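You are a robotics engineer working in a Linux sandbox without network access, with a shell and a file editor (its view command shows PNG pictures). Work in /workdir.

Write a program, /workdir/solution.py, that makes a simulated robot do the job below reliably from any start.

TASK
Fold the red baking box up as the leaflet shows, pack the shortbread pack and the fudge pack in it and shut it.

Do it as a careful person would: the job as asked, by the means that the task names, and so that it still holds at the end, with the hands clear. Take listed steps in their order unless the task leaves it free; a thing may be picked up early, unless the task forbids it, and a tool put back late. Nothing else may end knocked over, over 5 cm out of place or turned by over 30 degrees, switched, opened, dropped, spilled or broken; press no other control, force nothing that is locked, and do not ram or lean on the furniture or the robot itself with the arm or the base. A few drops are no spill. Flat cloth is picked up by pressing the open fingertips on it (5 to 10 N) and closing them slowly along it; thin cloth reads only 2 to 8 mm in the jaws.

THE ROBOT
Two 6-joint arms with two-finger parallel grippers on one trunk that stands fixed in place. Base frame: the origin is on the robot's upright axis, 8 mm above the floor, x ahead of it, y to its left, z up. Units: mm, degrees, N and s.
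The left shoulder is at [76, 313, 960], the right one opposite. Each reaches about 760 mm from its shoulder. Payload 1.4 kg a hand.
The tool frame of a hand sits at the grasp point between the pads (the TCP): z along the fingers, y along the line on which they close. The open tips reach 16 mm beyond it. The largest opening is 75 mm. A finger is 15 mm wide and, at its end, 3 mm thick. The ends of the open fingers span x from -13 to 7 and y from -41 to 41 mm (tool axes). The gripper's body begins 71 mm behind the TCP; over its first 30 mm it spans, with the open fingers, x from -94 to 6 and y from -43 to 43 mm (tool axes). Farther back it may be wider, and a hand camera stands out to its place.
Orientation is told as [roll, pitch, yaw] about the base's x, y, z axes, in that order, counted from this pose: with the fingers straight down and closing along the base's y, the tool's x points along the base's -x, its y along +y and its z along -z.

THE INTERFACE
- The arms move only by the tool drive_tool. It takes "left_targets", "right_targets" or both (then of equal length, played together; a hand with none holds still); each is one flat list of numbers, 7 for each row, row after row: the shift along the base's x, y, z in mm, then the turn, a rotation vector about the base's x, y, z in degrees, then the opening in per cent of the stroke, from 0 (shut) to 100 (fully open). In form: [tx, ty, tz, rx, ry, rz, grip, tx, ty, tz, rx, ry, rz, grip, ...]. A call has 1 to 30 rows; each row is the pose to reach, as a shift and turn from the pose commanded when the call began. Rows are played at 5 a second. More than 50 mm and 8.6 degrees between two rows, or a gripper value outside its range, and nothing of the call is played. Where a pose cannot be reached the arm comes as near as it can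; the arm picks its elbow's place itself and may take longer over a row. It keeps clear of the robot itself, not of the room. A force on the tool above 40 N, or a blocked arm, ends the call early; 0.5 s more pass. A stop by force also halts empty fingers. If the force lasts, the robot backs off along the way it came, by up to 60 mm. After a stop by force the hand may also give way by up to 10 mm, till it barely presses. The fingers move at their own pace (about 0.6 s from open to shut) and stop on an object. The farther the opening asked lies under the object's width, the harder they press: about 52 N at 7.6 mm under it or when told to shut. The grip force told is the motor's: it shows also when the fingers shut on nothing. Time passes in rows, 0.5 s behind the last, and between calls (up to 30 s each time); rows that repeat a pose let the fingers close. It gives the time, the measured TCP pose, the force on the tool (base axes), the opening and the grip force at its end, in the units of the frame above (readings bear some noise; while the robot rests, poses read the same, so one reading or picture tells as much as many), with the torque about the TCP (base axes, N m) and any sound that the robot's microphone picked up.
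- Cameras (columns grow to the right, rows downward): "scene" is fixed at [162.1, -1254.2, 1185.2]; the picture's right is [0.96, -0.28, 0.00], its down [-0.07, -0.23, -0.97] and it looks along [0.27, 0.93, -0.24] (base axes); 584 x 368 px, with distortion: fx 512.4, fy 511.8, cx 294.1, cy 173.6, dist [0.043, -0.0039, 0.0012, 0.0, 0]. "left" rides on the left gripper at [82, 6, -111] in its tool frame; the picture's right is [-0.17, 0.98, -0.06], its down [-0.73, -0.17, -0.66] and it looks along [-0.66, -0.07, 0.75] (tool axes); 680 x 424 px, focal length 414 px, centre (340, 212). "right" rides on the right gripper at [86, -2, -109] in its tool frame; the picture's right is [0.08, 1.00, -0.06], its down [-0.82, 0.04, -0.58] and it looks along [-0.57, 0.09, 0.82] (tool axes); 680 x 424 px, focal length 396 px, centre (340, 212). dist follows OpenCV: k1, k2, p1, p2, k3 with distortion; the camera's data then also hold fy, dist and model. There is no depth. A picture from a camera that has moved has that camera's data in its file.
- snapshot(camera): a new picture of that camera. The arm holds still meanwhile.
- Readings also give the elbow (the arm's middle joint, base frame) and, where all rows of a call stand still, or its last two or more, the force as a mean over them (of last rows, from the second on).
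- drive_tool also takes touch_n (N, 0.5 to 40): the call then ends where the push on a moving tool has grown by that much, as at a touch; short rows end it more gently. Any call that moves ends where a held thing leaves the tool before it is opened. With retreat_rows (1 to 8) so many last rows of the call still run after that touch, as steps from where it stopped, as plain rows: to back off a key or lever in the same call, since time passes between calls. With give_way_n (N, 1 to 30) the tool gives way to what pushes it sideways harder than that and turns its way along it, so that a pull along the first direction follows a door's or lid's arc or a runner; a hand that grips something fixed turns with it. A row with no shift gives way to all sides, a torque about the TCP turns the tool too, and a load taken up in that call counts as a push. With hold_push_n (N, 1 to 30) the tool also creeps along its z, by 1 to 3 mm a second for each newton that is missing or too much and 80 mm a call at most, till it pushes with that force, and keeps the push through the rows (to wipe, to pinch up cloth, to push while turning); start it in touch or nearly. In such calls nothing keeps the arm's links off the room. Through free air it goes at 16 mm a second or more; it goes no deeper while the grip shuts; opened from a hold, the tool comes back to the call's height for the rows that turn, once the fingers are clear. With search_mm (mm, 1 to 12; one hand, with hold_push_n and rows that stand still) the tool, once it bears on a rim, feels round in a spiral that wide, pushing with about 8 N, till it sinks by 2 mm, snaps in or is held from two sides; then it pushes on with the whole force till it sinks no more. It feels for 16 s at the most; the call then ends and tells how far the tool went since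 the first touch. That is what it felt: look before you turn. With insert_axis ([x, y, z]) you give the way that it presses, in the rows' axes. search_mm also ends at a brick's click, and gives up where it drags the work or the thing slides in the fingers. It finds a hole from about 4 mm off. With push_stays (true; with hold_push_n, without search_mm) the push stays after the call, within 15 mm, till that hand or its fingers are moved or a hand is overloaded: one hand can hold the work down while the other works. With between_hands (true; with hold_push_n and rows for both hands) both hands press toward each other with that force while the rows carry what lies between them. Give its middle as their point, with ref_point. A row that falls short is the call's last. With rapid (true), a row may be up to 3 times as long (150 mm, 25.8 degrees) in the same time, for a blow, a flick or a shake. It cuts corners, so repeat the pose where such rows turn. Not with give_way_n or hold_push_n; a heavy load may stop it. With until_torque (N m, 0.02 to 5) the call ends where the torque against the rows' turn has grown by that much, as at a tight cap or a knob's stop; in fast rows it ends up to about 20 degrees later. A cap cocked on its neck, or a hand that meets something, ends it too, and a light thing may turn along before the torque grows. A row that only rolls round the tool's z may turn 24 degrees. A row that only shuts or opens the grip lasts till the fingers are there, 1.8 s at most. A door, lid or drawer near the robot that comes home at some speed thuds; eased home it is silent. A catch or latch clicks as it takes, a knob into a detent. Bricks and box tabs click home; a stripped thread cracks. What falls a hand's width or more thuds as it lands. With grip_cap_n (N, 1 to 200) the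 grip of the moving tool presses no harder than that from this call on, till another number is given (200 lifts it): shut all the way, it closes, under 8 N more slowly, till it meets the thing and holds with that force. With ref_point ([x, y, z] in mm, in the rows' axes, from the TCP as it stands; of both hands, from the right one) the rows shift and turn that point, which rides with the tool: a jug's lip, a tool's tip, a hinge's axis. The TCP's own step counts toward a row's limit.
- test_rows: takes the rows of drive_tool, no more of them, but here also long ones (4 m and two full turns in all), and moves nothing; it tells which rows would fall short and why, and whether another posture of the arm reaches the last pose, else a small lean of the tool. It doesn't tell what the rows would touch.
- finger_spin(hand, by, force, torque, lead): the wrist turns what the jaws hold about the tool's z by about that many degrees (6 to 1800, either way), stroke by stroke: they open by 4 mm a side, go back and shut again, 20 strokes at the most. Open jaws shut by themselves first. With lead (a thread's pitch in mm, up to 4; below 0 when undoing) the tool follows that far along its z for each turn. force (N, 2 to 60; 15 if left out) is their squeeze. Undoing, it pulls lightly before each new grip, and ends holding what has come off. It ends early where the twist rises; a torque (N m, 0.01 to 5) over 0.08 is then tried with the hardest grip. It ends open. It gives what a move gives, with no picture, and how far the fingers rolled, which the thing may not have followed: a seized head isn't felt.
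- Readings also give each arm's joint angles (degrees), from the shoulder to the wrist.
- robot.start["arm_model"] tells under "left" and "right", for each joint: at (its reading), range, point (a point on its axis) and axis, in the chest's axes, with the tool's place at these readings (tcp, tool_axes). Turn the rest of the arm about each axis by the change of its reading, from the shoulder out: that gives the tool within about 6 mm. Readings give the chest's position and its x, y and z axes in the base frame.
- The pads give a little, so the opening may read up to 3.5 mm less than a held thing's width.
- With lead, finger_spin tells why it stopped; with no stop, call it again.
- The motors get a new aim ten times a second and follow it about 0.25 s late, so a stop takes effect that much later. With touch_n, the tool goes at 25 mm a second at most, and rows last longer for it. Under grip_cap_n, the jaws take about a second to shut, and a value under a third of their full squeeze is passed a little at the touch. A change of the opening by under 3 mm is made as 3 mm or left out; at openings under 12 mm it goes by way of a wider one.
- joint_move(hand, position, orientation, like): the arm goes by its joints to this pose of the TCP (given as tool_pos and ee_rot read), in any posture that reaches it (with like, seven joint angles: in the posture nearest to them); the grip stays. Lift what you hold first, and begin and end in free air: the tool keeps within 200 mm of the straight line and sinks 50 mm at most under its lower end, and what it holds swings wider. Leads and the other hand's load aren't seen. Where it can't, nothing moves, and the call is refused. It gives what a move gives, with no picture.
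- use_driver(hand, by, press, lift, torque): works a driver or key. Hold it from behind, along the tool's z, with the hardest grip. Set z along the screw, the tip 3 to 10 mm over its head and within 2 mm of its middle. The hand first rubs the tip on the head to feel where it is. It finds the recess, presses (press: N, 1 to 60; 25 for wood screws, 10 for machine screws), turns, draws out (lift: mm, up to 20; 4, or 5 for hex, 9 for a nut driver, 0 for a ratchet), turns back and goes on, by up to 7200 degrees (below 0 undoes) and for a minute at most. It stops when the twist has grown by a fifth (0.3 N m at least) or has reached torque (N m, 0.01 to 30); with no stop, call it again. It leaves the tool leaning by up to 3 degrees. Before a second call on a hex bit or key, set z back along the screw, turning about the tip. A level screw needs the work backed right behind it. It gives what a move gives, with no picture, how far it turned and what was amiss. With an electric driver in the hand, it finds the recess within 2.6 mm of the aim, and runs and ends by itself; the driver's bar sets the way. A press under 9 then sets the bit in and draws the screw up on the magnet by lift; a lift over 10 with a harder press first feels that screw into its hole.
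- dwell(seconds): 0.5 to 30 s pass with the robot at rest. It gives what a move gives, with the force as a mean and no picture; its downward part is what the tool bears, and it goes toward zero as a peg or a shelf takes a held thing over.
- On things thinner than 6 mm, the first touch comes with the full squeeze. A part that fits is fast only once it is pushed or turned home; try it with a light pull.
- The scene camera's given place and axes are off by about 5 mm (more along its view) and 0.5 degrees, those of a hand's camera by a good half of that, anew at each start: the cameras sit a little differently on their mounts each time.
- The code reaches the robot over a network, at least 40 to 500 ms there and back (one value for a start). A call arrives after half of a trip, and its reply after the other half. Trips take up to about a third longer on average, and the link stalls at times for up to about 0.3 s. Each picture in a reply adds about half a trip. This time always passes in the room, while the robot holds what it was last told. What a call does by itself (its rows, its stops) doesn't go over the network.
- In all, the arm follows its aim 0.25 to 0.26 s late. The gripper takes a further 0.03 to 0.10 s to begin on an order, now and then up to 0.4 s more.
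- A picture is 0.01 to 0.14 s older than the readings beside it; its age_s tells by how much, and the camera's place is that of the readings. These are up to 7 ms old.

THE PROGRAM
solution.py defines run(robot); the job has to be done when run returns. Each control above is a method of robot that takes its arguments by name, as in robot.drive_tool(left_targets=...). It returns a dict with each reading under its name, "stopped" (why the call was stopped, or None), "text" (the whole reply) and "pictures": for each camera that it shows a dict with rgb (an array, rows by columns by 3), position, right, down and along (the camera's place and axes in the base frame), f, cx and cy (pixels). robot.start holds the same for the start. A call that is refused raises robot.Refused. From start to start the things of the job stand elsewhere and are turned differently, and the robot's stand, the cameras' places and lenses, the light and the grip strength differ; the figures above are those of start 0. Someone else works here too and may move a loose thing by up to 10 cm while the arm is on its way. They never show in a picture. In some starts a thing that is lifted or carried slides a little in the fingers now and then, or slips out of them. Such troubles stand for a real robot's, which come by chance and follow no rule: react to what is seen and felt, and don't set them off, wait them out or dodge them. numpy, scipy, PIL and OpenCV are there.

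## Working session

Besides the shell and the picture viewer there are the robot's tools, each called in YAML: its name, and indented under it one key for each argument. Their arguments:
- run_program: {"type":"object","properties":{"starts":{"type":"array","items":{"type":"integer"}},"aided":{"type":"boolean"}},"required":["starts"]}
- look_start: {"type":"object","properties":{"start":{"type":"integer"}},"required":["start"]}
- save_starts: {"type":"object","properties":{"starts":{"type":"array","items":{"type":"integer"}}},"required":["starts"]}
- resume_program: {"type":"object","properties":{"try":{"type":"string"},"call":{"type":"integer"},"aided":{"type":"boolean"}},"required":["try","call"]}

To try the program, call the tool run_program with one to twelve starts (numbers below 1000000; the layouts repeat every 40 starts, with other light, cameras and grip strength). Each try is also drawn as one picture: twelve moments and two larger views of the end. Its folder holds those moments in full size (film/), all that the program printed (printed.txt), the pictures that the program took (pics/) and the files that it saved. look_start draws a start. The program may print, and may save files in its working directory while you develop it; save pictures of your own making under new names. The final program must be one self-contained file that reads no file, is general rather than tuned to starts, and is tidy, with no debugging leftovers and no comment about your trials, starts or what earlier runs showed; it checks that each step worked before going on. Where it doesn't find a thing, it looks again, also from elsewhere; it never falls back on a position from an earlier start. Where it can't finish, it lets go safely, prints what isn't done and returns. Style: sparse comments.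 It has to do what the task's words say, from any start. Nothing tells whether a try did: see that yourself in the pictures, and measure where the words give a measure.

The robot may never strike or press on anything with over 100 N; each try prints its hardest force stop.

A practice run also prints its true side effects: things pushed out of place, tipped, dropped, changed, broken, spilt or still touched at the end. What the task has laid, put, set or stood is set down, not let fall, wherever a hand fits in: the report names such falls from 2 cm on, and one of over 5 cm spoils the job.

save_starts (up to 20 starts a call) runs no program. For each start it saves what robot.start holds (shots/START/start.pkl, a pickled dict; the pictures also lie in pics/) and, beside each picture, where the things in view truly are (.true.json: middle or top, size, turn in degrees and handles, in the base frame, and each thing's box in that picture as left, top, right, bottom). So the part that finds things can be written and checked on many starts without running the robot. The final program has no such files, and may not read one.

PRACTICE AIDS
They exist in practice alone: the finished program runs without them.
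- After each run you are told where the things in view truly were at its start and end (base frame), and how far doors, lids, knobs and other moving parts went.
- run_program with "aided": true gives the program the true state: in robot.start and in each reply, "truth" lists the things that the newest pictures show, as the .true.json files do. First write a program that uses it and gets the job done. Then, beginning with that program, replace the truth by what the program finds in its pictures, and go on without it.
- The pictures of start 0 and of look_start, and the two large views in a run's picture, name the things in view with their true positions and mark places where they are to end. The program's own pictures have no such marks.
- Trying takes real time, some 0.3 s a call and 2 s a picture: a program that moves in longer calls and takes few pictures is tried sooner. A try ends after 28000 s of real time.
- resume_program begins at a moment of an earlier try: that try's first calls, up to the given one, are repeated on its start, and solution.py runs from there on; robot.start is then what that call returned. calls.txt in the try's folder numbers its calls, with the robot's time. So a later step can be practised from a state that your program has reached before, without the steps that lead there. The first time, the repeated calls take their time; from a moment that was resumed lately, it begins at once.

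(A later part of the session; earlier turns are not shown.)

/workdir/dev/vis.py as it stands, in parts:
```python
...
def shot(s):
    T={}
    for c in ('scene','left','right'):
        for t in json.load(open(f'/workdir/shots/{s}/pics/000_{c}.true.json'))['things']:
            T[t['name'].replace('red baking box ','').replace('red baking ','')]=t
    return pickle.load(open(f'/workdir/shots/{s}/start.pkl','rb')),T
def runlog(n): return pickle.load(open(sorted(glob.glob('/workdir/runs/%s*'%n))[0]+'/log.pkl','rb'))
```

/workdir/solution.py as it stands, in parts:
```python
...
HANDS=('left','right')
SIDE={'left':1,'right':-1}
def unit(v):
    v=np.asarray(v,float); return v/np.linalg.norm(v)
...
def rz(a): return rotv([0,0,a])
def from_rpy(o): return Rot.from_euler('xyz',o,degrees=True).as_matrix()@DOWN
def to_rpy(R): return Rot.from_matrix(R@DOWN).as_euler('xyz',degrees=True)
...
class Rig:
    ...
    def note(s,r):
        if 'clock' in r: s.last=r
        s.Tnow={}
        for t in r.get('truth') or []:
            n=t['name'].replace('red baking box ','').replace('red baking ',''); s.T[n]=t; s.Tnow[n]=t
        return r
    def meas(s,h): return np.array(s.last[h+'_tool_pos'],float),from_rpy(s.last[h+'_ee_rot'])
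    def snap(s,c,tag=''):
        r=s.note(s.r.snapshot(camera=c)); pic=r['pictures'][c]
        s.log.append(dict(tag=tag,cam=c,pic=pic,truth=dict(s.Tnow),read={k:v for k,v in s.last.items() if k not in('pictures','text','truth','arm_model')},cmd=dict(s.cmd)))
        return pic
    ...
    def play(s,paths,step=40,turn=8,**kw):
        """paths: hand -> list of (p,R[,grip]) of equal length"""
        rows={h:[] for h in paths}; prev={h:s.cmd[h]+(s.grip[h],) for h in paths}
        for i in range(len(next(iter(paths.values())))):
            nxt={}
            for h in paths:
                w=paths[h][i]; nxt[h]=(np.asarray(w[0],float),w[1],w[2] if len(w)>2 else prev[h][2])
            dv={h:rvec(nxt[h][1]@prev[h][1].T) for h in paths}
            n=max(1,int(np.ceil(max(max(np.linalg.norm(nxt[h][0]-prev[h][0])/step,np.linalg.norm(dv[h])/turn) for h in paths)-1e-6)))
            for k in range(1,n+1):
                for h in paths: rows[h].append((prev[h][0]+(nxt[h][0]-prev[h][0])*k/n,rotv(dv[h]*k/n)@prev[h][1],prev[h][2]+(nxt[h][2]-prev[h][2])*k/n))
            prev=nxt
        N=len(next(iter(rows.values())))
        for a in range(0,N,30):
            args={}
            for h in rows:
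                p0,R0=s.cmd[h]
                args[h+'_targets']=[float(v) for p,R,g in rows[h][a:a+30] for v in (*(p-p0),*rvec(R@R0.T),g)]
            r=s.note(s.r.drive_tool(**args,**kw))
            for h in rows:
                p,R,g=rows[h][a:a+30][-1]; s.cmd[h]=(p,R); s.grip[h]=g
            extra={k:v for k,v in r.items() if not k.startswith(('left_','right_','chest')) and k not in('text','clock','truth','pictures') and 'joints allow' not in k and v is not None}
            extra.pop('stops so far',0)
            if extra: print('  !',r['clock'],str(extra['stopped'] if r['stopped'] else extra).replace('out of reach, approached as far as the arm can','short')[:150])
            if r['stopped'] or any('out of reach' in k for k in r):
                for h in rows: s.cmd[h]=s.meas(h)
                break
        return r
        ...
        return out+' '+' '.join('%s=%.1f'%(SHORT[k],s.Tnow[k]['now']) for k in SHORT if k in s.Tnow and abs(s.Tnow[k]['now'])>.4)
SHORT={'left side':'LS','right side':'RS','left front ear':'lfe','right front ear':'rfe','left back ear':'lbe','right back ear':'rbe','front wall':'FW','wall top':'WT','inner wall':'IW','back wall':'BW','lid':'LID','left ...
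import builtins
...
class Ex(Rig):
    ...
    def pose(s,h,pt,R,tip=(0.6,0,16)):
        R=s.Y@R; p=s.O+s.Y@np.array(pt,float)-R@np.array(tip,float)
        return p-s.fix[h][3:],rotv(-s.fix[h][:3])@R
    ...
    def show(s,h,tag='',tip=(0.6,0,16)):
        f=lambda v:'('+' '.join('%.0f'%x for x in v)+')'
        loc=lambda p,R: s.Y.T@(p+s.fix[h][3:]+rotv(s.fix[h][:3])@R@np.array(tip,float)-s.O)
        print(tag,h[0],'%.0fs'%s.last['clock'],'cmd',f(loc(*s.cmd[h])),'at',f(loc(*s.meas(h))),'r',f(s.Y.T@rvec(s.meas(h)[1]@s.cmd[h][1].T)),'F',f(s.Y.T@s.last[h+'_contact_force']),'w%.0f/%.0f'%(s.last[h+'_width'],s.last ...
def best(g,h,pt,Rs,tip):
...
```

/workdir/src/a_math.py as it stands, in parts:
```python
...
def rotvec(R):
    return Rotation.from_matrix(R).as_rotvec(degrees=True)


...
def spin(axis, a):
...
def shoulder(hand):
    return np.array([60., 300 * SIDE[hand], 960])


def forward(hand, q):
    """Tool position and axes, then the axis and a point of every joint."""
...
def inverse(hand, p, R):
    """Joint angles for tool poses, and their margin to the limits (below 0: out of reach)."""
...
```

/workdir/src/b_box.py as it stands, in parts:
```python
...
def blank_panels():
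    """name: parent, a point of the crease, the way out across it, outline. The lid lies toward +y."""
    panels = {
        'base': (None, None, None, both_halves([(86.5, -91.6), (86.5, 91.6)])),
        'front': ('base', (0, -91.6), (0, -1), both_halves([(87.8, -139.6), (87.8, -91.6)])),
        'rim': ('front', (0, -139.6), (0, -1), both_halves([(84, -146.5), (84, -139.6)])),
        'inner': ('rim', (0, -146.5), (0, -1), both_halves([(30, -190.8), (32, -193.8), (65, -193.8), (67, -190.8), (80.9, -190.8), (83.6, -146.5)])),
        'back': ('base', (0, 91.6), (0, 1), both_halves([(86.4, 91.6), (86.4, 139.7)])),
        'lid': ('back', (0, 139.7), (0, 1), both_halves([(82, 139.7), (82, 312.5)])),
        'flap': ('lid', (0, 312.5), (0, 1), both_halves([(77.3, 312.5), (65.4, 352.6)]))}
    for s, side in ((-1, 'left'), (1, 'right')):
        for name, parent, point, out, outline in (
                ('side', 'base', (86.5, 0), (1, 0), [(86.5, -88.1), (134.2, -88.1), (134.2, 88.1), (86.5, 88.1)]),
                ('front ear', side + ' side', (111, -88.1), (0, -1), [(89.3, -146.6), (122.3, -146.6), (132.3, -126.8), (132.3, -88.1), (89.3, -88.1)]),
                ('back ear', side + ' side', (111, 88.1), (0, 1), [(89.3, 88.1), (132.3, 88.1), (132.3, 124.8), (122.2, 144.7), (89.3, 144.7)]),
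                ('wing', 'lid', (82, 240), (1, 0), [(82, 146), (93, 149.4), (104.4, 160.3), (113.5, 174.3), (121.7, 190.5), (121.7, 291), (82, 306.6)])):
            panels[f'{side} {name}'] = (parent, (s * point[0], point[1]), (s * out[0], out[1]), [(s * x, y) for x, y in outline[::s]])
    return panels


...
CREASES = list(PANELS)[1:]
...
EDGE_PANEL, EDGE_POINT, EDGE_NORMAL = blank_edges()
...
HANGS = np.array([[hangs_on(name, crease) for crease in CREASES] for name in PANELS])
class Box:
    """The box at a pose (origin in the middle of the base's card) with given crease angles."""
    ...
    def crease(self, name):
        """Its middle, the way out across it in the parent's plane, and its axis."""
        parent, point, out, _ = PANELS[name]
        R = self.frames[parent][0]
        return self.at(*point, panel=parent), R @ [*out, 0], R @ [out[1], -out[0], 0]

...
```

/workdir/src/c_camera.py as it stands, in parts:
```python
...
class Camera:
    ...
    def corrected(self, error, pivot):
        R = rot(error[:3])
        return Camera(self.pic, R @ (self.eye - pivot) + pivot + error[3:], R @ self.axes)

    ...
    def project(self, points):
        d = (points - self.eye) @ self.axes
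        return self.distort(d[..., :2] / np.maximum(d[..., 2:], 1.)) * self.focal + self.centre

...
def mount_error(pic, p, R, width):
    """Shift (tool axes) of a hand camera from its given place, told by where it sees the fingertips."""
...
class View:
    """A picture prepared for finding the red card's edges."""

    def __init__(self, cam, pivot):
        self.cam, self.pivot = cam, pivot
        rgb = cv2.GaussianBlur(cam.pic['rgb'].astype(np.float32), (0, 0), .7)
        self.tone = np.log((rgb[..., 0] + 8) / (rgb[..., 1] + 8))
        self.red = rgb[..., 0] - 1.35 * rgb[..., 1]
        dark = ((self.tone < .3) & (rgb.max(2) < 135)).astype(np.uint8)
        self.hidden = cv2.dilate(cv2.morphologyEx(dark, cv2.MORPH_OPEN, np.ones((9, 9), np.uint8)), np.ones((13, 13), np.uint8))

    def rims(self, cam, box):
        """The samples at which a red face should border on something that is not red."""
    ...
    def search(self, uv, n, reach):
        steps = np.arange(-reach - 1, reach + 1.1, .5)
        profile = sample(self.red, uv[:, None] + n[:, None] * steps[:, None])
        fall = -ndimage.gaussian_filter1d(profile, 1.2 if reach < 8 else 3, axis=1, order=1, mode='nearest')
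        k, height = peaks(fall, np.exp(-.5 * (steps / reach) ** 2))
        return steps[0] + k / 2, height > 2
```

View /workdir/dev/a.png

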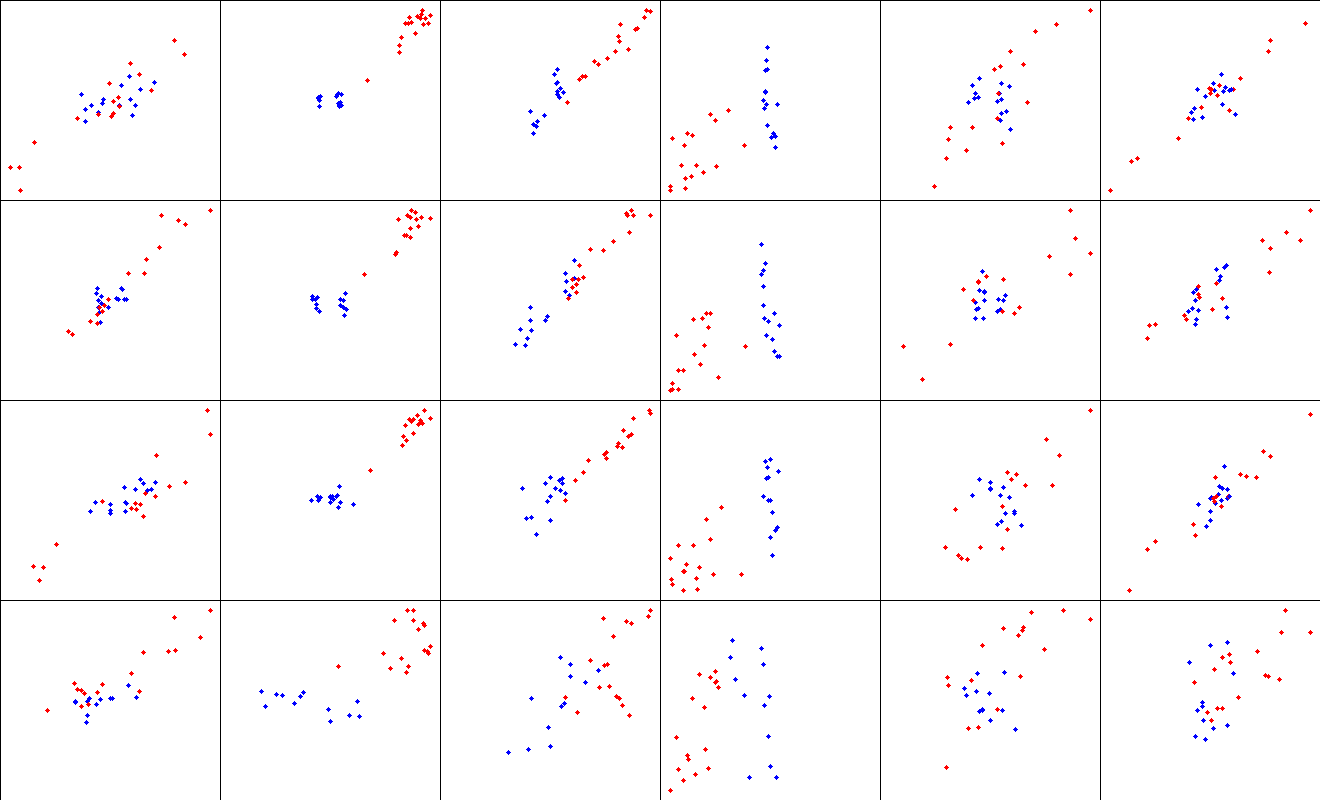

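```bash
cd /workdir/src; python3 - <<'E'
s=open('b_box.py').read()
s=s.replace("(132.3, 124.8), (122.2, 144.7), (89.3, 144.7)","(132.3, 124.2), (122.2, 144.2), (89.3, 144.2)").replace("-85.5","-86").replace("352.6","352.2").replace("(121.7, 291), (82, 306.6)","(121.7, 290.5), (82, 306.1)")
open('b_box.py','w').write(s)
E
cat > d_track.py <<'E'


# ---------------------------------------------------------------- what is where

TIP = np.array([.6, 0, 16])
PLACE, TILT, YAW = np.arange(3), np.arange(3, 5), 5
ANGLE = {name: 6 + i for i, name in enumerate(CREASES)}
ERRORS = {'scene': np.arange(20, 26), 'left': np.arange(26, 53), 'right': np.arange(53, 80)}
# Of an arm: joint offsets, bending per N m, turn and shift of its foot, turn of its camera, the local rest.
ARM_MEAN = np.r_[np.zeros(6), .03, .03, .05, .55, .85, .5, 0, -.8, 0, np.zeros(12)]
ARM_SPREAD = np.r_[.8, 1, .8, 3.5, 2, 2.5, .01, .03, .04, .3, .4, .3, .3, .4, .3, 12, 5, 3, .35, .35, .35, .15, .15, .15, .8, .8, .8]


def weight_torques(hand, q):
    _, R, axes, at = forward(hand, q)
    masses = ((1, 1.3, (at[1] + at[2]) / 2), (2, .9, (at[2] + at[3]) / 2), (3, .45, at[4] + axes[4] * 50 * SIDE[hand]),
              (4, .35, at[4] + R[:, 2] * 10), (5, .75, at[4] + R[:, 2] * 75))
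    return np.array([sum(np.cross(c - at[j], -.00981 * m * Z) @ axes[j] for link, m, c in masses if link >= j) for j in range(6)])


def twist(axes, points, pivot):
    """Turn and shift at the pivot for a degree about each axis."""
    return np.vstack([axes.T, np.radians(np.cross(axes, pivot - points)).T])


class Tracker:
    """A Kalman filter over the box's pose, its creases and the errors of the arms and cameras."""

    def __init__(self):
        self.x = np.r_[np.zeros(26), ARM_MEAN, ARM_MEAN]
        self.P = np.diag(np.r_[20, 20, 12, .1, .1, 4, np.full(14, .3), .5, .5, .5, 6, 6, 6, ARM_SPREAD, ARM_SPREAD] ** 2)
        self.posture = {}

    @property
    def box(self):
        return Box(self.x[PLACE], rot([*self.x[TILT], 0]) @ spin(2, self.x[YAW]), {name: self.x[i] for name, i in ANGLE.items()})

    def doubt(self, index):
        return np.sqrt(self.P[index, index])

    def expect(self, name, angle, spread):
        i = ANGLE[name]
        self.P[i] = self.P[:, i] = 0
        self.x[i], self.P[i, i] = angle, spread ** 2

    def unsettle(self, shift, turn, creases=0.):
        for i, spread in ((0, shift), (1, shift), (YAW, turn), *((i, creases * (abs(self.x[i]) > 5) + .1) for i in ANGLE.values())):
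            self.P[i, i] += spread ** 2

    def true_pose(self, hand, q, load=0.):
        """Where the point between the fingertips truly is at these readings, and how that depends on the arm's errors."""
        e, foot = self.x[ERRORS[hand]], shoulder(hand)
        torque = weight_torques(hand, q) + load
        p, R, axes, points = forward(hand, q + e[:6] + e[6:12] * torque)
        tip = p + R @ TIP
        joints = twist(axes, points, tip)
        slope = np.hstack([joints, joints * torque, twist(np.eye(3), foot, tip), np.eye(6)[:, 3:], twist(R.T, tip, tip), np.eye(6)])
        return rot(e[12:15]) @ (tip - foot) + foot + e[15:18] + e[24:], rot(e[12:15] + e[21:24]) @ R, slope

    def joints_for(self, hand, tip, R):
        """The readings at which the unloaded hand truly has this pose, and their margin."""
        e, foot = self.x[ERRORS[hand]], shoulder(hand)
        R = rot(-e[12:15] - e[21:24]) @ R
        q, margin = inverse(hand, rot(-e[12:15]) @ (tip - foot - e[15:18] - e[24:]) + foot - R @ TIP, R)
        read = q - e[:6]
        read = read - e[6:12] * weight_torques(hand, read)
        return read, min(np.minimum(read - LOW, HIGH - read).min(), margin if q[2] < LOW[2] else np.inf)

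    def camera(self, view):
        if view.name == 'scene':
            error = self.x[ERRORS['scene']]
            return view.cam.corrected(error, view.cam.eye), view.cam.eye, np.eye(6)
        p, R, _, _ = forward(view.name, view.q)
        tip, true_R, slope = self.true_pose(view.name, view.q, view.load)
        turn = rotvec(true_R @ rot(self.x[ERRORS[view.name]][18:21]) @ R.T)
        return view.cam.corrected(np.r_[turn, tip - p - R @ TIP], p + R @ TIP), tip, slope

    def moved(self, hand, q):
        """The local part of an arm's error fades as the arm leaves the posture in which it was seen."""
        keep = np.exp(-np.linalg.norm(q - self.posture.get(hand, q)) / 40)
        local = ERRORS[hand][21:]
        self.x[local] *= keep
        self.P[local] *= keep
        self.P[:, local] *= keep
        self.P[local, local] += (1.02 - keep ** 2) * ARM_SPREAD[21:] ** 2
        self.posture[hand] = q

    def edge_equations(self, view, reach):
        box = self.box
        cam, pivot, slope = self.camera(view)
        index, points, uv, n = view.rims(cam, box)
        miss, found = view.search(uv, n, reach)
        pull = np.stack([((cam.project(points + e) - uv) * n).sum(1) * 10 for e in .1 * np.eye(3)], 1)
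        A = np.zeros((len(index), len(self.x)))
        A[:, :6] = np.hstack([pull, np.radians(np.cross(points - box.origin, pull))])
        for k, name in enumerate(CREASES):
            middle, _, axis = box.crease(name)
            A[:, ANGLE[name]] = HANGS[EDGE_PANEL[index], k] * np.radians(np.cross(points - middle, pull) @ axis)
        A[:, ERRORS[view.name]] = -np.hstack([np.radians(np.cross(points - pivot, pull)), pull]) @ slope
        return A, miss, found, index

    def update(self, views, reaches=(12, 8, 6, 4, 3, 3)):
        """Fits the box's edges to the pictures; gives the share of the expected edges that were found."""
        prior, trust = self.x.copy(), np.linalg.inv(self.P)
        for reach in reaches:
            A, miss, found, _ = map(np.concatenate, zip(*(self.edge_equations(view, reach) for view in views)))
            scale = max(.6, reach / 5)
            weight = found / (1 + (miss / scale) ** 2) / (2.5 * scale) ** 2
            information = trust + A.T @ (A * weight[:, None])
            self.x = self.x + np.linalg.solve(information, A.T @ (weight * miss) + trust @ (prior - self.x))
        self.P = np.linalg.inv(information)
        return (found & (abs(miss) < 1.5)).sum() / max(len(miss), 20)
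E
python3 - <<'E'
s=open('/workdir/src/c_camera.py').read()
s=s.replace("""    def __init__(self, cam, pivot):
        self.cam, self.pivot = cam, pivot
""","""    def __init__(self, name, cam, q=None, load=0.):
        self.name, self.cam, self.q, self.load = name, cam, q, load
""")
open('/workdir/src/c_camera.py','w').write(s)
E
cat > e_arms.py <<'E'


# ---------------------------------------------------------------- moving the arms

STIFFNESS = np.radians([75., 80, 80, 10, 10, 10])
FRICTION = np.array([.25, .75, .55, .45, .35, .4])
STROKE = 75.


class Unfinished(Exception):
    pass


class Aim:
    """A true hand pose, given by a fingertip (finger +1 or -1) or the point between them, and the force it exerts there."""

    def __init__(self, point, R, width, finger=0, force=(0, 0, 0)):
        self.point, self.R, self.width, self.finger = np.array(point, float), R, width, finger
        self.force = np.array(force, float)
        self.tip = self.point - R[:, 1] * finger * width / 2

    def but(self, shift=(0, 0, 0), **changes):
        return Aim(**{'point': self.point + shift, 'R': self.R, 'width': self.width, 'finger': self.finger, 'force': self.force, **changes})

    def toward(self, other, f):
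        def mix(a, b):
            return a + (b - a) * f
        return Aim(mix(self.point, other.point), rot(f * rotvec(other.R @ self.R.T)) @ self.R,
                   mix(self.width, other.width), mix(self.finger, other.finger), mix(self.force, other.force))


class Arm:
    def __init__(self, hand, tracker, readings):
        self.hand, self.tracker = hand, tracker
        self.read(readings)
        self.order, self.grip = self.q.copy(), self.width
        self.lead, self.extra = np.zeros(6), np.zeros(6)
        self.aim = None

    def read(self, readings):
        self.p, self.R = np.array(readings[self.hand + '_tool_pos'], float), from_rpy(readings[self.hand + '_ee_rot'])
        self.q = inverse(self.hand, self.p, self.R)[0]
        self.width, self.squeeze = readings[self.hand + '_width'], readings[self.hand + '_grasp_force']

    @property
    def load(self):
        """The torques that the surroundings put on the joints, told by how far these give."""
        return STIFFNESS * (self.q + self.lead - self.order)

    def now(self, finger=0):
        tip, R, _ = self.tracker.true_pose(self.hand, self.q, self.load)
        return Aim(tip + R[:, 1] * finger * self.width / 2, R, self.width, finger)

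    def levers(self, q, aim):
        p, R, axes, points = forward(self.hand, q)
        return np.cross(axes, p + R @ TIP + aim.point - aim.tip - points) / 1000

    def force(self, finger=0):
        """The force that the fingertip exerts."""
        doubt = STIFFNESS * FRICTION
        return np.linalg.lstsq(self.levers(self.q, self.now(finger)) / doubt[:, None], -self.load / doubt, rcond=None)[0]

    def give(self, q, aim):
        bending = self.tracker.x[ERRORS[self.hand]][6:12]
        return self.levers(q, aim) @ aim.force * (1 / STIFFNESS + bending)

    def orders(self, aims):
        """Joint orders that make up for the joints' softness and friction along these aims."""
        q, rows = self.tracker.joints_for(self.hand, self.now().tip, self.now().R)[0], []
        for aim in aims:
            before, q = q, self.tracker.joints_for(self.hand, aim.tip, aim.R)[0]
            self.lead = np.clip(self.lead + 15 * (q - before), -FRICTION, FRICTION)
            rows.append((q + self.give(q, aim) + self.lead + self.extra, aim.width))
        self.aim = aims[-1]
        return rows


class Rig:
    """The robot, moved and seen in true coordinates."""

    def __init__(self, robot):
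        self.robot, self.tracker = robot, Tracker()
        self.arms = {hand: Arm(hand, self.tracker, robot.start) for hand in HANDS}
        self.mount = dict.fromkeys(HANDS, np.zeros(3))
        self.sounds = []

    def view(self, name, pic=None):
        cam = Camera(pic or self.robot.snapshot(camera=name)['pictures'][name])
        if name == 'scene':
            return View(name, cam)
        arm = self.arms[name]
        cam.eye = cam.eye + arm.R @ self.mount[name]
        self.tracker.moved(name, arm.q)
        return View(name, cam, arm.q, arm.load)

    def play(self, orders, **options):
        """Plays rows of (joint order, opening) for one hand or both; False if the robot cut them short."""
        rows = {hand: [(self.arms[hand].order, self.arms[hand].grip)] for hand in orders}
        for step in zip(*orders.values()):
            step = [(np.clip(q, LOW + .5, HIGH - .5), width) for q, width in step]
            poses = [(forward(hand, rows[hand][-1][0]), forward(hand, q)) for hand, (q, _) in zip(orders, step)]
            n = int(max(max(np.linalg.norm(b[0] - a[0]) / 46, np.linalg.norm(rotvec(b[1] @ a[1].T)) / 8) for a, b in poses)) + 1
            for hand, (q, width) in zip(orders, step):
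                before = rows[hand][-1][0]
                rows[hand] += [(before + (q - before) * (k + 1) / n, width) for k in range(n)]
        for first in range(1, len(rows[hand]), 30):
            targets = {}
            for hand in orders:
                arm = self.arms[hand]
                p0, R0, _, _ = forward(hand, arm.order)
                targets[hand + '_targets'] = flat = []
                for arm.order, arm.grip in rows[hand][first:first + 30]:
                    p, R, _, _ = forward(hand, arm.order)
                    flat += map(float, (*(p - p0), *rotvec(R @ R0.T), np.clip(100 * arm.grip / STROKE, 0, 100)))
            reply = self.heard(self.robot.drive_tool(**targets, **options))
            if reply['stopped'] or any('out of reach' in key for key in reply):
                for hand in orders:
                    self.arms[hand].order, self.arms[hand].aim = self.arms[hand].q.copy(), None
                    self.arms[hand].extra = np.zeros(6)
                return False
        return True

    def heard(self, reply):
        for arm in self.arms.values():
            arm.read(reply)
        self.sounds += [str(value) for key, value in reply.items() if 'sound' in key and value]
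        return reply

    def move(self, hand, *aims, step=12., **options):
        """Straight lines through the aims, step mm a row."""
        arm = self.arms[hand]
        path = [arm.aim or arm.now().but(width=arm.grip)]
        for aim in aims:
            last = path[-1]
            n = int(max(np.linalg.norm(aim.tip - last.tip) / step, np.linalg.norm(rotvec(aim.R @ last.R.T)) / min(7.5, step),
                        np.linalg.norm(aim.force - last.force) / 6)) + 1
            path += [last.toward(aim, (k + 1) / n) for k in range(n)]
        return self.play({hand: arm.orders(path[1:])}, **options)

    def settle(self, hand, tolerance=1., tries=3, limit=4.):
        """Corrects the order till the hand is at its aim, with at most limit newtons more."""
        arm = self.arms[hand]
        for _ in range(tries):
            aim, now = arm.aim, arm.now(arm.aim.finger)
            if np.linalg.norm(now.point - aim.point) < tolerance:
                return True
            q, at = (self.tracker.joints_for(hand, pose.tip, pose.R)[0] for pose in (aim, now))
            lead = np.clip(arm.lead + 15 * (q - at), -FRICTION, FRICTION)
            bound = FRICTION + limit * np.linalg.norm(arm.levers(q, aim), axis=1) / STIFFNESS
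            arm.extra = np.clip(arm.order + q - at + lead - arm.lead - (q + arm.give(q, aim) + lead), -bound, bound)
            if not self.play({hand: arm.orders([aim])}):
                return False
        return np.linalg.norm(arm.now(arm.aim.finger).point - arm.aim.point) < tolerance

    def travel(self, aims):
        """Moves one hand or both through free air by their joints."""
        ends = {hand: self.tracker.joints_for(hand, aim.tip, aim.R)[0] for hand, aim in aims.items()}
        n = int(max(abs((q - self.arms[hand].q) / [5, 5, 6, 7, 7, 7]).max() for hand, q in ends.items())) + 1
        orders = {}
        for hand, q in ends.items():
            arm = self.arms[hand]
            arm.lead, arm.extra, arm.aim = np.clip(15 * (q - arm.q), -FRICTION, FRICTION), np.zeros(6), aims[hand]
            orders[hand] = [(arm.q + (q - arm.q) * f + arm.lead, arm.aim.width) for f in (*np.linspace(0, 1 - .3 / n, n + 1)[1:], 1)]
        return self.play(orders)
E
cat > /workdir/dev/hx.py <<'E'


# ---- development harness
import pickle, builtins, os
np.set_printoptions(precision=1,suppress=True,linewidth=170)
def print(*a,**k):
    with open('out.txt','a') as f: builtins.print(*a,**k,file=f)
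TRUE={'left side':'left side','right side':'right side','left front ear':'left front ear','right front ear':'right front ear','left back ear':'left back ear','right back ear':'right back ear','front wall':'front','wall top':'rim','inner wall':'inner','back wall':'back','lid':'lid','left lid wing':'left wing','right lid wing':'right wing','lid flap':'flap'}
def short(n): return ''.join(w[0] for w in n.split()).upper() if ' ' in n else n
def fv(v,f='%.0f'): return '('+' '.join(f%x for x in v)+')'
class Spy:
    def __init__(s,r): s.r=r; s.start=r.start; s.Refused=r.Refused; s.T={}; s.calls=0; s.clock=0; s.note(r.start)
    def note(s,r):
        s.now={t['name'].replace('red baking box ','').replace('red baking ',''):t for t in r.get('truth') or []}; s.T.update(s.now); s.clock=r.get('clock',s.clock); s.last=r
        ex={k:v for k,v in r.items() if not k.startswith(('left_','right_','chest')) and k not in('text','clock','truth','pictures','taken','arm_model','stops so far') and 'joints allow' not in k and 'mean' not in k and v is not None}
        if ex and 'clock' in r and s.calls: print('  !',s.calls,str(ex).replace('out of reach, approached as far as the arm can','short')[:260])
        return r
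    def __getattr__(s,k):
        def f(**a): s.calls+=1; return s.note(getattr(s.r,k)(**a))
        return f
    def angles(s): return {TRUE[k]:t['now'] for k,t in s.now.items() if k in TRUE}
class Dev:
    log=[]; shown={}
    def view(s,name,pic=None):
        v=super().view(name,pic); p=dict(v.cam.pic); p['rgb']=cv2.imencode('.png',p['rgb'])[1]
        s.log.append(dict(name=name,pic=p,eye=v.cam.eye,q=v.q,load=v.load,x=s.tracker.x.copy(),P=s.tracker.P.copy(),truth=dict(s.robot.now),call=s.robot.calls,arms={h:(a.q,a.load,a.width) for h,a in s.arms.items()})); return v
    def inject(s):
        for n,a in s.robot.angles().items(): s.tracker.expect(n,a,.4)
    def boot(s):
        T=s.robot.T; t=s.tracker; st=s.robot.start
        t.x[PLACE]=T['box']['centre']; t.x[YAW]=T['box']['yaw']
        if 'lid' in T and (np.array(T['lid']['centre'])-t.x[PLACE])@t.box.R[:,1]<0: t.x[YAW]+=180
        t.P[PLACE,PLACE]=.3; t.P[YAW,YAW]=.1
        for h in HANDS: s.mount[h]=mount_error(st['pictures'][h],s.arms[h].p,s.arms[h].R,s.arms[h].width)[0]
    def cal(s,h,wide=False):
        v=s.view(h); s.inject(); a=s.arms[h].now().tip-s.tracker.box.origin if h in HANDS else 0
        k=s.tracker.update([v],(60,60,40,30,20,12,8,6,4,3,3) if wide else (16,12,8,6,4,3,3)); s.log[-1]['post']=s.tracker.x.copy()
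        print('cal',h,'#%d'%(len(s.log)-1),'%.2f'%k,fv(s.arms[h].now().tip-s.tracker.box.origin-a,'%.1f') if h in HANDS else '')
    def show(s,h,tag=''):
        a=s.arms[h]; b=s.tracker.box; f=a.aim.finger if a.aim else 0; n=a.now(f); out=''
        for k,v in s.robot.angles().items():
            if abs(v-s.shown.get(k,0))>.45: out+=' %s=%.1f'%(short(k),v); s.shown[k]=v
        t=s.robot.now.get('box')
        if t:
            d=np.r_[b.R.T@(t['centre']-b.origin),(t['yaw']-b.yaw+90)%180-90,t['tilt']]
            if abs(d).max()>=1: out+=' dB'+fv(d)
        print(s.robot.calls,tag,h[0],'at',fv(b.R.T@(n.point-b.origin)),'e',fv(b.R.T@(n.point-a.aim.point)) if a.aim else '','r',fv(b.R.T@rvec_(n.R@a.aim.R.T)) if a.aim else '','F',fv(b.R.T@a.force(f),'%.1f'),'w%.0f/%.0f'%(a.width,a.squeeze),out)
    def keep(s,name='state'):
        d={k:v for k,v in s.__dict__.items() if k not in('robot',)}; d['shown']=s.shown
        pickle.dump(dump(d),open('%s_%d.pkl'%(name,s.robot.calls),'wb')); print('kept',name,s.robot.calls,'t=%.0f'%s.robot.clock)
    def restore(s,blob,calls):
        import base64,zlib
        s.__dict__.update(undump(pickle.loads(zlib.decompress(base64.b64decode(blob))),{})); s.robot.calls=calls
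        for a in s.arms.values(): a.tracker=s.tracker
    def save(s): pickle.dump(s.log,open('log.pkl','wb'))
rvec_=rotvec
def dump(o):
    if isinstance(o,np.ndarray): return ('@nd',o.tolist())
    if isinstance(o,np.generic): return o.item()
    if isinstance(o,dict): return {k:dump(v) for k,v in o.items()}
    if isinstance(o,(list,tuple)): return type(o)(dump(v) for v in o)
    if hasattr(o,'__dict__'): return ('@obj',type(o).__name__,dump({k:v for k,v in o.__dict__.items() if not(k=='tracker' and type(o).__name__=='Arm')}))
    return o
def undump(o,m):
    if isinstance(o,tuple) and o and isinstance(o[0],str):
        if o[0]=='@nd': return np.array(o[1])
        if o[0]=='@obj': x=object.__new__(globals()[o[1]]); x.__dict__.update(undump(o[2],m)); return x
    if isinstance(o,dict): return {k:undump(v,m) for k,v in o.items()}
    if isinstance(o,(list,tuple)): return type(o)(undump(v,m) for v in o)
    return o
def frame(z,y):
    z=unit(z); y=unit(y-z*(y@z)); return np.column_stack([np.cross(y,z),y,z])
E
cat > /workdir/dev/mk.sh <<'E'
#!/bin/bash
# usage: mk.sh exp.py [state file]
cd /workdir; cat src/*.py dev/hx.py dev/$1 > solution.py
if [ -n "$2" ]; then python3 - $2 >> solution.py <<'P'
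import sys,zlib,base64,re
print("BLOB=%r\nCALLS=%s"%(base64.b64encode(zlib.compress(open(sys.argv[1],'rb').read())).decode(),re.findall(r'_(\d+)\.pkl',sys.argv[1])[0]))
P
else echo "BLOB=None" >> solution.py; fi
E
cat > /workdir/dev/env.py <<'E'
import glob,pickle,sys,json
for _f in sorted(glob.glob('/workdir/src/*.py')): exec(compile(open(_f).read(),_f,'exec'))
exec(open('/workdir/dev/hx.py').read()); from builtins import print
def rundir(n=''): return sorted(glob.glob('/workdir/runs/%s*'%n))[-1]
def runlog(n=''): return pickle.load(open(rundir(n)+'/log.pkl','rb'))
def mkview(e):
    p=dict(e['pic']); p['rgb']=cv2.imdecode(p['rgb'],1); c=Camera(p); c.eye=e['eye']; return View(e['name'],c,e['q'],e['load'])
def overlay(v,t,sc=1):
    im=cv2.resize(np.ascontiguousarray(v.cam.pic['rgb'][:,:,::-1]),None,fx=sc,fy=sc,interpolation=cv2.INTER_AREA)
    if t is not None:
        i,P,uv,n=v.rims(t.camera(v)[0],t.box); m,f=v.search(uv,n,3)
        for u,ok in zip(uv,f&(abs(m)<1.5)): cv2.circle(im,tuple(np.round((u+.5)*sc-.5).astype(int).tolist()),1,(0,255,0) if ok else (255,60,0),-1)
    return im
def sheet(ims,cols,out='/workdir/dev/a.png'):
    h=max(i.shape[0] for i in ims); w=max(i.shape[1] for i in ims); S=np.zeros((h*-(-len(ims)//cols),w*min(cols,len(ims)),3),np.uint8)
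    for k,i in enumerate(ims): S[k//cols*h:k//cols*h+i.shape[0],k%cols*w:k%cols*w+i.shape[1]]=i
    cv2.imwrite(out,S)
def shot(s):
    T={}
    for c in ('scene','left','right'):
        for t in json.load(open(f'/workdir/shots/{s}/pics/000_{c}.true.json'))['things']: T[t['name'].replace('red baking box ','').replace('red baking ','')]=t
    return pickle.load(open(f'/workdir/shots/{s}/start.pkl','rb')),T
E
cat > /workdir/dev/mont.py <<'E'
# mont.py run sel cols scale [overlay]
exec(open('/workdir/dev/env.py').read())
a=sys.argv[1:]+[None]*5; L=runlog(a[0] or ''); sel=a[1] or ':'
idx=eval('list(range(len(L)))[%s]'%sel) if ':' in sel else eval('[%s]'%sel); ims=[]
for i in idx:
    e=L[i]; t=None
    if a[4]: t=Tracker(); t.x=e.get('post',e['x'])
    im=overlay(mkview(e),t,float(a[3] or .65)); cv2.putText(im,'%d %s c%d'%(i,e['name'],e['call']),(4,14),0,.5,(0,255,255)); ims.append(im)
sheet(ims,int(a[2] or 3))
E
cat > /workdir/dev/o.sh <<'E'
#!/bin/bash
d=$(ls -d /workdir/runs/* | tail -1); echo $d; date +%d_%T; cat $d/out.txt; tail -5 $d/printed.txt
[ -n "$1" ] && python3 /workdir/dev/mont.py $(basename $d) "$@"
exit 0
E
cat > /workdir/dev/dry.py <<'E'
import sys,builtins,pickle,json,os
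import numpy as np
s=int(sys.argv[1]); os.chdir('/tmp')
G={}; exec(compile(open('/workdir/solution.py').read(),'/workdir/solution.py','exec'),G)
st=pickle.load(open(f'/workdir/shots/{s}/start.pkl','rb'))
tr=[t for c in('scene','left','right') for t in json.load(open(f'/workdir/shots/{s}/pics/000_{c}.true.json'))['things']]
st['truth']=tr if not G['BLOB'] else []
class M:
    class Refused(Exception): pass
    start=st; cur=dict(st,stopped=None); n=0; rows=0
    def rep(m): return {k:v for k,v in m.cur.items() if k.startswith(('left_','right_')) or k in('clock','stopped','truth')}
    def snapshot(m,camera): m.n+=1; return dict(pictures={camera:dict(st['pictures'][camera])},truth=st['truth'])
    def put(m,h,p,R): m.cur[h+'_tool_pos']=p; m.cur[h+'_ee_rot']=G['to_rpy'](R); return G['inverse'](h,p,R)
    def dwell(m,seconds): m.n+=1; return m.rep()
    def drive_tool(m,**k):
        m.n+=1
        for h in('left','right'):
            if h+'_targets' in k:
                p0=np.array(m.cur[h+'_tool_pos']); R0=G['from_rpy'](m.cur[h+'_ee_rot']); w=[]; rows=np.reshape(k[h+'_targets'],(-1,7)); m.rows+=len(rows); last=np.zeros(7)
                for r in rows:
                    w.append(m.put(h,p0+r[:3],G['rot'](r[3:6])@R0)); m.cur[h+'_width']=r[6]*.75
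                    assert np.linalg.norm(r[:3]-last[:3])<50 and np.linalg.norm(G['rotvec'](G['rot'](r[3:6])@G['rot'](last[3:6]).T))<8.6; last=r
                q,g=min(w,key=lambda a:a[1])
                if g<2: print(' limit',m.n,h,q.round(),round(g,1))
        return m.rep()
m=M()
if G['BLOB']:
    old=G['Dev'].restore
    def restore(s,*a):
        old(s,*a)
        for h,arm in s.arms.items(): m.put(h,*G['forward'](h,arm.order)[:2])
    G['Dev'].restore=restore
G['print']=print if len(sys.argv)>2 else lambda *a,**k:None
G['Dev'].cal=lambda s,*a,**k:None; G['Dev'].save=lambda s:None
G['run'](m); print('calls',m.n,'rows',m.rows)
E
cat > /workdir/dev/x1.py <<'E'
class R_(Dev,Rig): pass
def pick(g,h,pt,Rs): return max(Rs,key=lambda R:g.tracker.joints_for(h,pt,R)[1])
def hold(g,h,xy,lean,press=18):
    b=g.tracker.box; z=b.R@unit([*(-np.array(lean)),-1]); y=b.R@[*lean,0]
    R=pick(g,h,b.at(*xy),[frame(z,y),frame(z,-y)]); A=lambda z,f=0:Aim(g.tracker.box.at(*xy,z),R,0,force=-f*Z)
    g.travel({h:A(70)}); g.show(h,'over'); g.cal(h,True)
    g.move(h,A(15)); g.show(h,'near'); g.cal(h); g.move(h,A(1.5),A(1.5,3),step=4); g.show(h,'touch'); g.move(h,A(1.5,press)); g.show(h,'hold')
def lift(g,h,name,L,y,lean,roll=6):
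    c,u,ax=g.tracker.box.crease(name); b=g.tracker.box
    T=rot(-ax*roll)@rot(np.cross(Z,b.R@Y)*lean)
    R=pick(g,h,c+u*L,[T@frame(-Z,u),T@frame(-Z,-u)]); f=np.sign(R[:,1]@u)
    def A(r,a=0,dz=0,push=0,turn=0,down=0):
        c,u,ax=g.tracker.box.crease(name); d=u*cos(a)+Z*sin(a); n=Z*cos(a)-u*sin(a)
        return Aim(c+b.R@Y*y+d*r+Z*(dz+5.5*abs(sin(lean))),R,75,f,-push*d+turn*n-down*Z)
    return A
def run(robot):
    g=R_(Spy(robot)); g.boot()
    try:
        hold(g,'left',(-20,55),(0,.6))
        h='right'; L=47.7; A=lift(g,h,'right side',L,-55,-25)
        g.travel({h:A(L+6,dz=70)}); g.show(h,'over'); g.cal(h,True)
        g.move(h,A(L+6,dz=14)); g.show(h,'near'); g.cal(h); g.settle(h); g.show(h,'settled')
        g.move(h,A(L+5,dz=-1.5),A(L+5,dz=-1.5,down=3),step=4); g.show(h,'land')
        g.move(h,A(L,dz=-1.5,down=3,push=6),step=2); g.show(h,'push'); g.cal(h); g.keep()
        for a in(3,8,15,25,35,45):
            g.move(h,A(L,a,dz=-1.5,push=6,turn=min(2.2,a/7)),step=2); g.show(h,'a%d'%a)
        g.cal(h); g.keep()
        g.move(h,A(L+14,40),step=4); g.show(h,'off'); g.cal(h); g.cal('left'); g.cal('scene'); g.keep()
    finally: g.save()
E
cd /workdir/dev; ./mk.sh x1.py; python3 dry.py 11
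```

```text
calls 18 rows 82
```

run_program:
  starts: [11]
  aided: true

```text
start 11: the program ran to its end; ended at 30 s after 27 calls; force stops 0; side effects: baking box is still touched; picture: runs/025_start11/film.png
truly, at the start (base frame, mm): red baking box middle [349.0, -44.0, 743.0], turned 1.0 degrees; shortbread pack middle [352.0, -476.0, 751.0], turned 47.0 degrees; red baking box inside top [349.0, -42.0, 744.0], turned 1.0 degrees; fudge pack middle [570.0, 185.0, 751.0], turned 167.0 degrees; red baking box inner wall middle [352.0, -214.0, 743.0], turned to 0.0 degrees (shut 90.0, open 0.0); red baking box wall top middle [351.0, -187.0, 743.0], turned to -0.0 degrees (shut 90.0, open 0.0); red baking box front wall middle [351.0, -160.0, 743.0], turned to -0.0 degrees (shut 90.0, open 0.0); red baking box left front ear middle [241.0, -163.0, 743.0], turned to -0.0 degrees (shut 90.0, open 0.0); red baking box lid flap middle [343.0, 288.0, 743.0], turned to 0.0 degrees (shut 90.0, open 0.0); red baking box right front ear middle [462.0, -160.0, 743.0], turned to -0.0 degrees (shut 90.0, open 0.0); red baking box left side middle [238.0, -46.0, 743.0], turned to 0.0 degrees (shut 90.0, open 0.0); red baking box left lid wing middle [244.0, 184.0, 743.0], turned to 0.0 degrees (shut 90.0, open 0.0); red baking box lid middle [345.0, 182.0, 743.0], turned to 0.0 degrees (shut 90.0, open 0.0); red baking box right side middle [460.0, -42.0, 743.0], turned to 0.0 degrees (shut 90.0, open 0.0); red baking box right lid wing middle [446.0, 187.0, 743.0], turned to 0.0 degrees (shut 90.0, open 0.0); leaflet middle [650.0, -171.0, 874.0], turned -89.0 degrees
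truly, at the end (base frame, mm): red baking box middle [347.0, -45.0, 743.0], turned 0.0 degrees; shortbread pack middle [352.0, -476.0, 751.0], turned 47.0 degrees; red baking box inside top [347.0, -43.0, 744.0], turned 0.0 degrees; fudge pack middle [570.0, 185.0, 751.0], turned 167.0 degrees; red baking box back wall middle [347.0, 71.0, 743.0], turned to 0.0 degrees (shut 90.0, open 0.0); red baking box right front ear middle [458.0, -162.0, 743.0], turned to 0.2 degrees (shut 90.0, open 0.0); red baking box right side middle [458.0, -45.0, 743.0], turned to 0.0 degrees (shut 90.0, open 0.0); red baking box left back ear middle [237.0, 70.0, 743.0], turned to 0.0 degrees (shut 90.0, open 0.0); red baking box left side middle [237.0, -45.0, 743.0], turned to 0.0 degrees (shut 90.0, open 0.0); red baking box front wall middle [347.0, -161.0, 743.0], turned to 0.0 degrees (shut 90.0, open 0.0); red baking box wall top middle [347.0, -188.0, 743.0], turned to -0.0 degrees (shut 90.0, open 0.0); red baking box right back ear middle [458.0, 70.0, 743.0], turned to 0.0 degrees (shut 90.0, open 0.0); red baking box inner wall middle [347.0, -215.0, 743.0], turned to -0.0 degrees (shut 90.0, open 0.0); red baking box lid middle [347.0, 181.0, 743.0], turned to -0.0 degrees (shut 90.0, open 0.0); red baking box left lid wing middle [247.0, 185.0, 743.0], turned to 0.0 degrees (shut 90.0, open 0.0); red baking box left front ear middle [237.0, -162.0, 743.0], turned to 0.0 degrees (shut 90.0, open 0.0)
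truly, parts that move: red baking box inner wall turns from 90 (shut) to 0 (open) degrees: 0 at the start, 0 to 0 on the way, -0 at the end; red baking box wall top turns from 90 (shut) to 0 (open) degrees: -0 at the start, -0 to -0 on the way, -0 at the end; red baking box front wall turns from 90 (shut) to 0 (open) degrees: -0 at the start, -0 to -0 on the way, 0 at the end; red baking box left front ear turns from 90 (shut) to 0 (open) degrees: -0 at the start, -0 to -0 on the way, 0 at the end; red baking box lid flap turns from 90 (shut) to 0 (open) degrees: 0 at the start, 0 to 0 on the way, 0 at the end; red baking box right front ear turns from 90 (shut) to 0 (open) degrees: -0 at the start, -0 to 0.2 on the way, 0.2 at the end; red baking box left side turns from 90 (shut) to 0 (open) degrees: 0 at the start, 0 to 0 on the way, 0 at the end; red baking box left lid wing turns from 90 (shut) to 0 (open) degrees: 0 at the start, 0 to 0 on the way, 0 at the end
```

```bash
/workdir/dev/o.sh 2: 3 .65 1
```

```text
/workdir/runs/025_start11
04_13:24:41
1 over l at (-22 57 69) e (-2 2 -1) r (1 0 0) F (0.1 0.1 0.7) w0/40 
cal left #0 0.98 (1.9 -0.4 0.1)
3 near l at (-23 56 14) e (-3 1 -1) r (0 0 0) F (0.2 0.3 0.6) w0/40 
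cal left #1 0.97 (0.1 0.2 -0.1)
5 touch l at (-22 57 2) e (-2 2 1) r (-0 0 -0) F (0.0 -0.7 -4.1) w0/40 
6 hold l at (-23 53 4) e (-3 -2 2) r (-0 1 -1) F (0.4 -0.2 -19.4) w0/40 
7 over r at (139 -56 72) e (-1 -1 -0) r (-0 0 -0) F (-0.1 -0.0 0.4) w75/0 
cal right #2 0.96 (3.8 8.1 0.3)
9 near r at (138 -54 15) e (-3 1 -1) r (-0 0 0) F (-0.0 -0.3 1.2) w75/0 
cal right #3 0.91 (-1.2 1.0 0.5)
13 settled r at (140 -57 15) e (0 -1 -1) r (-0 0 0) F (-0.1 -0.2 0.6) w75/0 
14 land r at (138 -55 2) e (-1 0 1) r (-0 0 0) F (0.3 -0.1 -2.8) w75/0 
15 push r at (133 -56 3) e (-1 -1 2) r (-0 0 -0) F (-5.8 0.0 -3.3) w75/1 
cal right #4 0.93 (0.4 -0.3 -0.5)
kept state 16 t=19
17 a3 r at (134 -57 3) e (-0 -2 -1) r (-0 0 0) F (-6.1 -0.1 1.0) w75/0  RS=0.5
18 a8 r at (134 -57 4) e (0 -2 -3) r (-0 0 -0) F (-6.2 -0.1 1.4) w75/0  RS=1.8
19 a15 r at (131 -59 8) e (-1 -4 -5) r (-1 0 -0) F (-6.6 -0.1 2.9) w75/0  RS=6.0 dB(-2 -1 0 -1 0)
20 a25 r at (70 -65 6) e (-60 -10 -15) r (-3 13 -1) F (-0.2 0.1 0.9) w75/0  RS=0.0 dB(-2 -1 0 -1 0)
21 a35 r at (63 -67 10) e (-63 -12 -19) r (-3 13 -1) F (0.0 0.0 0.9) w75/0  dB(-2 -1 0 -1 0)
22 a45 r at (55 -69 13) e (-65 -14 -21) r (-3 14 -1) F (0.3 -0.0 0.8) w75/0  dB(-2 -1 0 -1 0)
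cal right #5 0.53 (0.9 0.5 -0.2)
kept state 23 t=28
24 off r at (131 -56 42) e (-3 -1 -0) r (-0 1 -0) F (0.6 -0.0 -0.5) w75/0  dB(-2 -1 0 -1 0)
cal right #6 0.62 (0.3 1.1 0.6)
cal left #7 0.92 (3.0 2.5 -1.9)
cal scene #8 0.98 
kept state 27 t=30
```

View /workdir/dev/a.png

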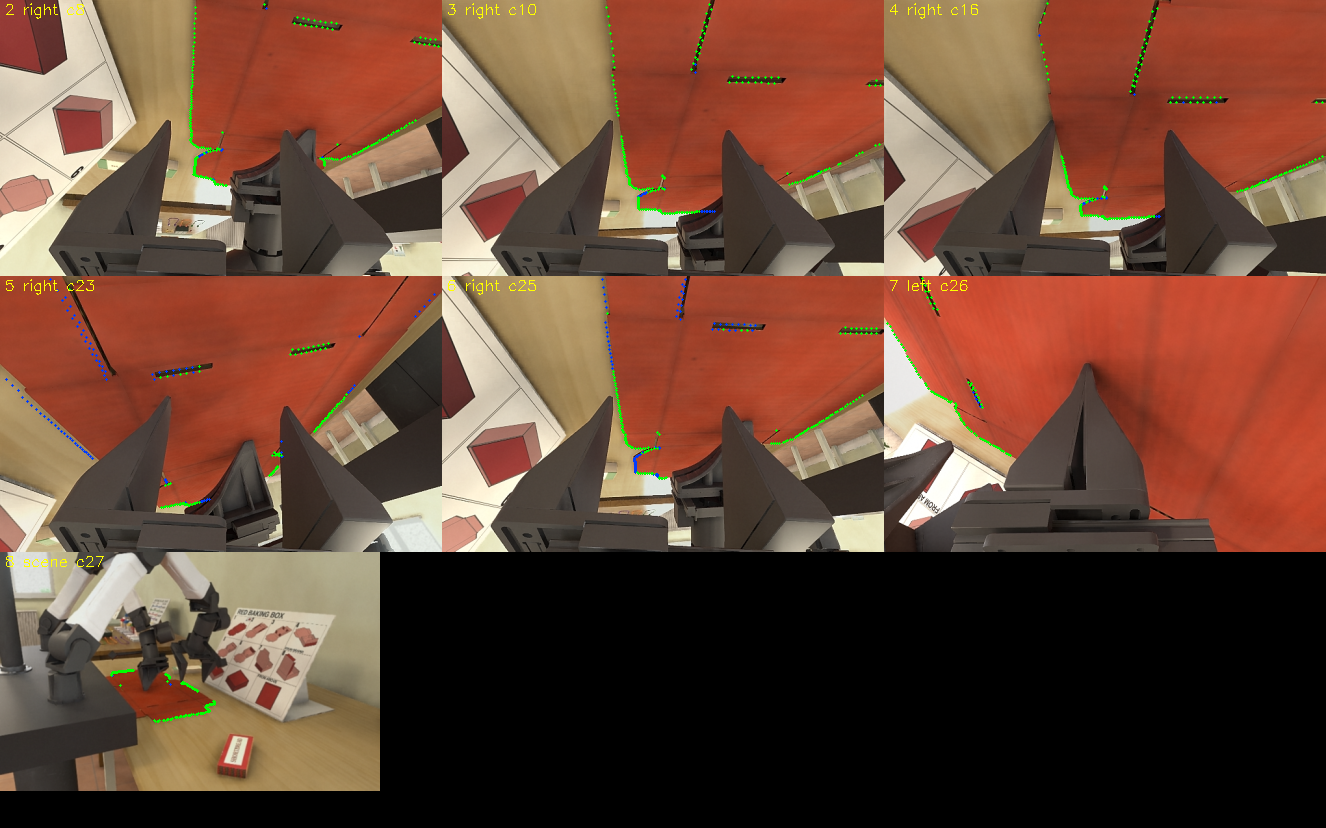

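```bash
cd /workdir/dev; python3 - <<'E'
s=open('x1.py').read()
s=s[:s.index('def run')]
open('xp.py','w').write(s)
E
sed -i 's#cat src/\*.py dev/hx.py dev/\$1#cat src/*.py dev/hx.py dev/xp.py dev/$1#' mk.sh
cat > x1.py <<'E'
def run(robot):
    g=R_(Spy(robot)); g.restore(BLOB,CALLS)
    try:
        h='right'; L=47.7
        for lean,roll,push,steps in((-8,4,6,(5,9,9,9,12,14,16)),(-8,4,6,None),(-8,4,11,(5,9,13,13,13,17,21,25)),(-8,4,11,None)):
            print('---',lean,roll,push); A=lift(g,h,'right side',L,-45,lean,roll)
            g.move(h,A(L+8,dz=12),step=4); g.tracker.unsettle(2,1); g.cal(h)
            g.move(h,A(L+5,dz=-1.5),A(L+5,dz=-1.5,down=3),A(L,dz=-1.5,down=3,push=push),step=4); g.show(h,'push')
            P=lambda a:A(L,a,dz=-1.5,push=push,turn=min(2.2,a/5))
            if steps:
                for a in steps:
                    g.move(h,P(a),step=2); g.show(h,'a%d'%a); g.view(h)
                    if g.shown.get('right side',0)<1 and a>5: break
            else:
                g.move(h,*[P(a) for a in(8,16,24,32)],step=8); g.show(h,'fast'); g.view(h)
            g.move(h,A(L+14,30),step=6); g.show(h,'off')
            if g.shown['right side']>6: break
        g.keep()
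    finally: g.save()
E
./mk.sh x1.py /workdir/runs/025_start11/state_16.pkl
```

```text
(no output)
```

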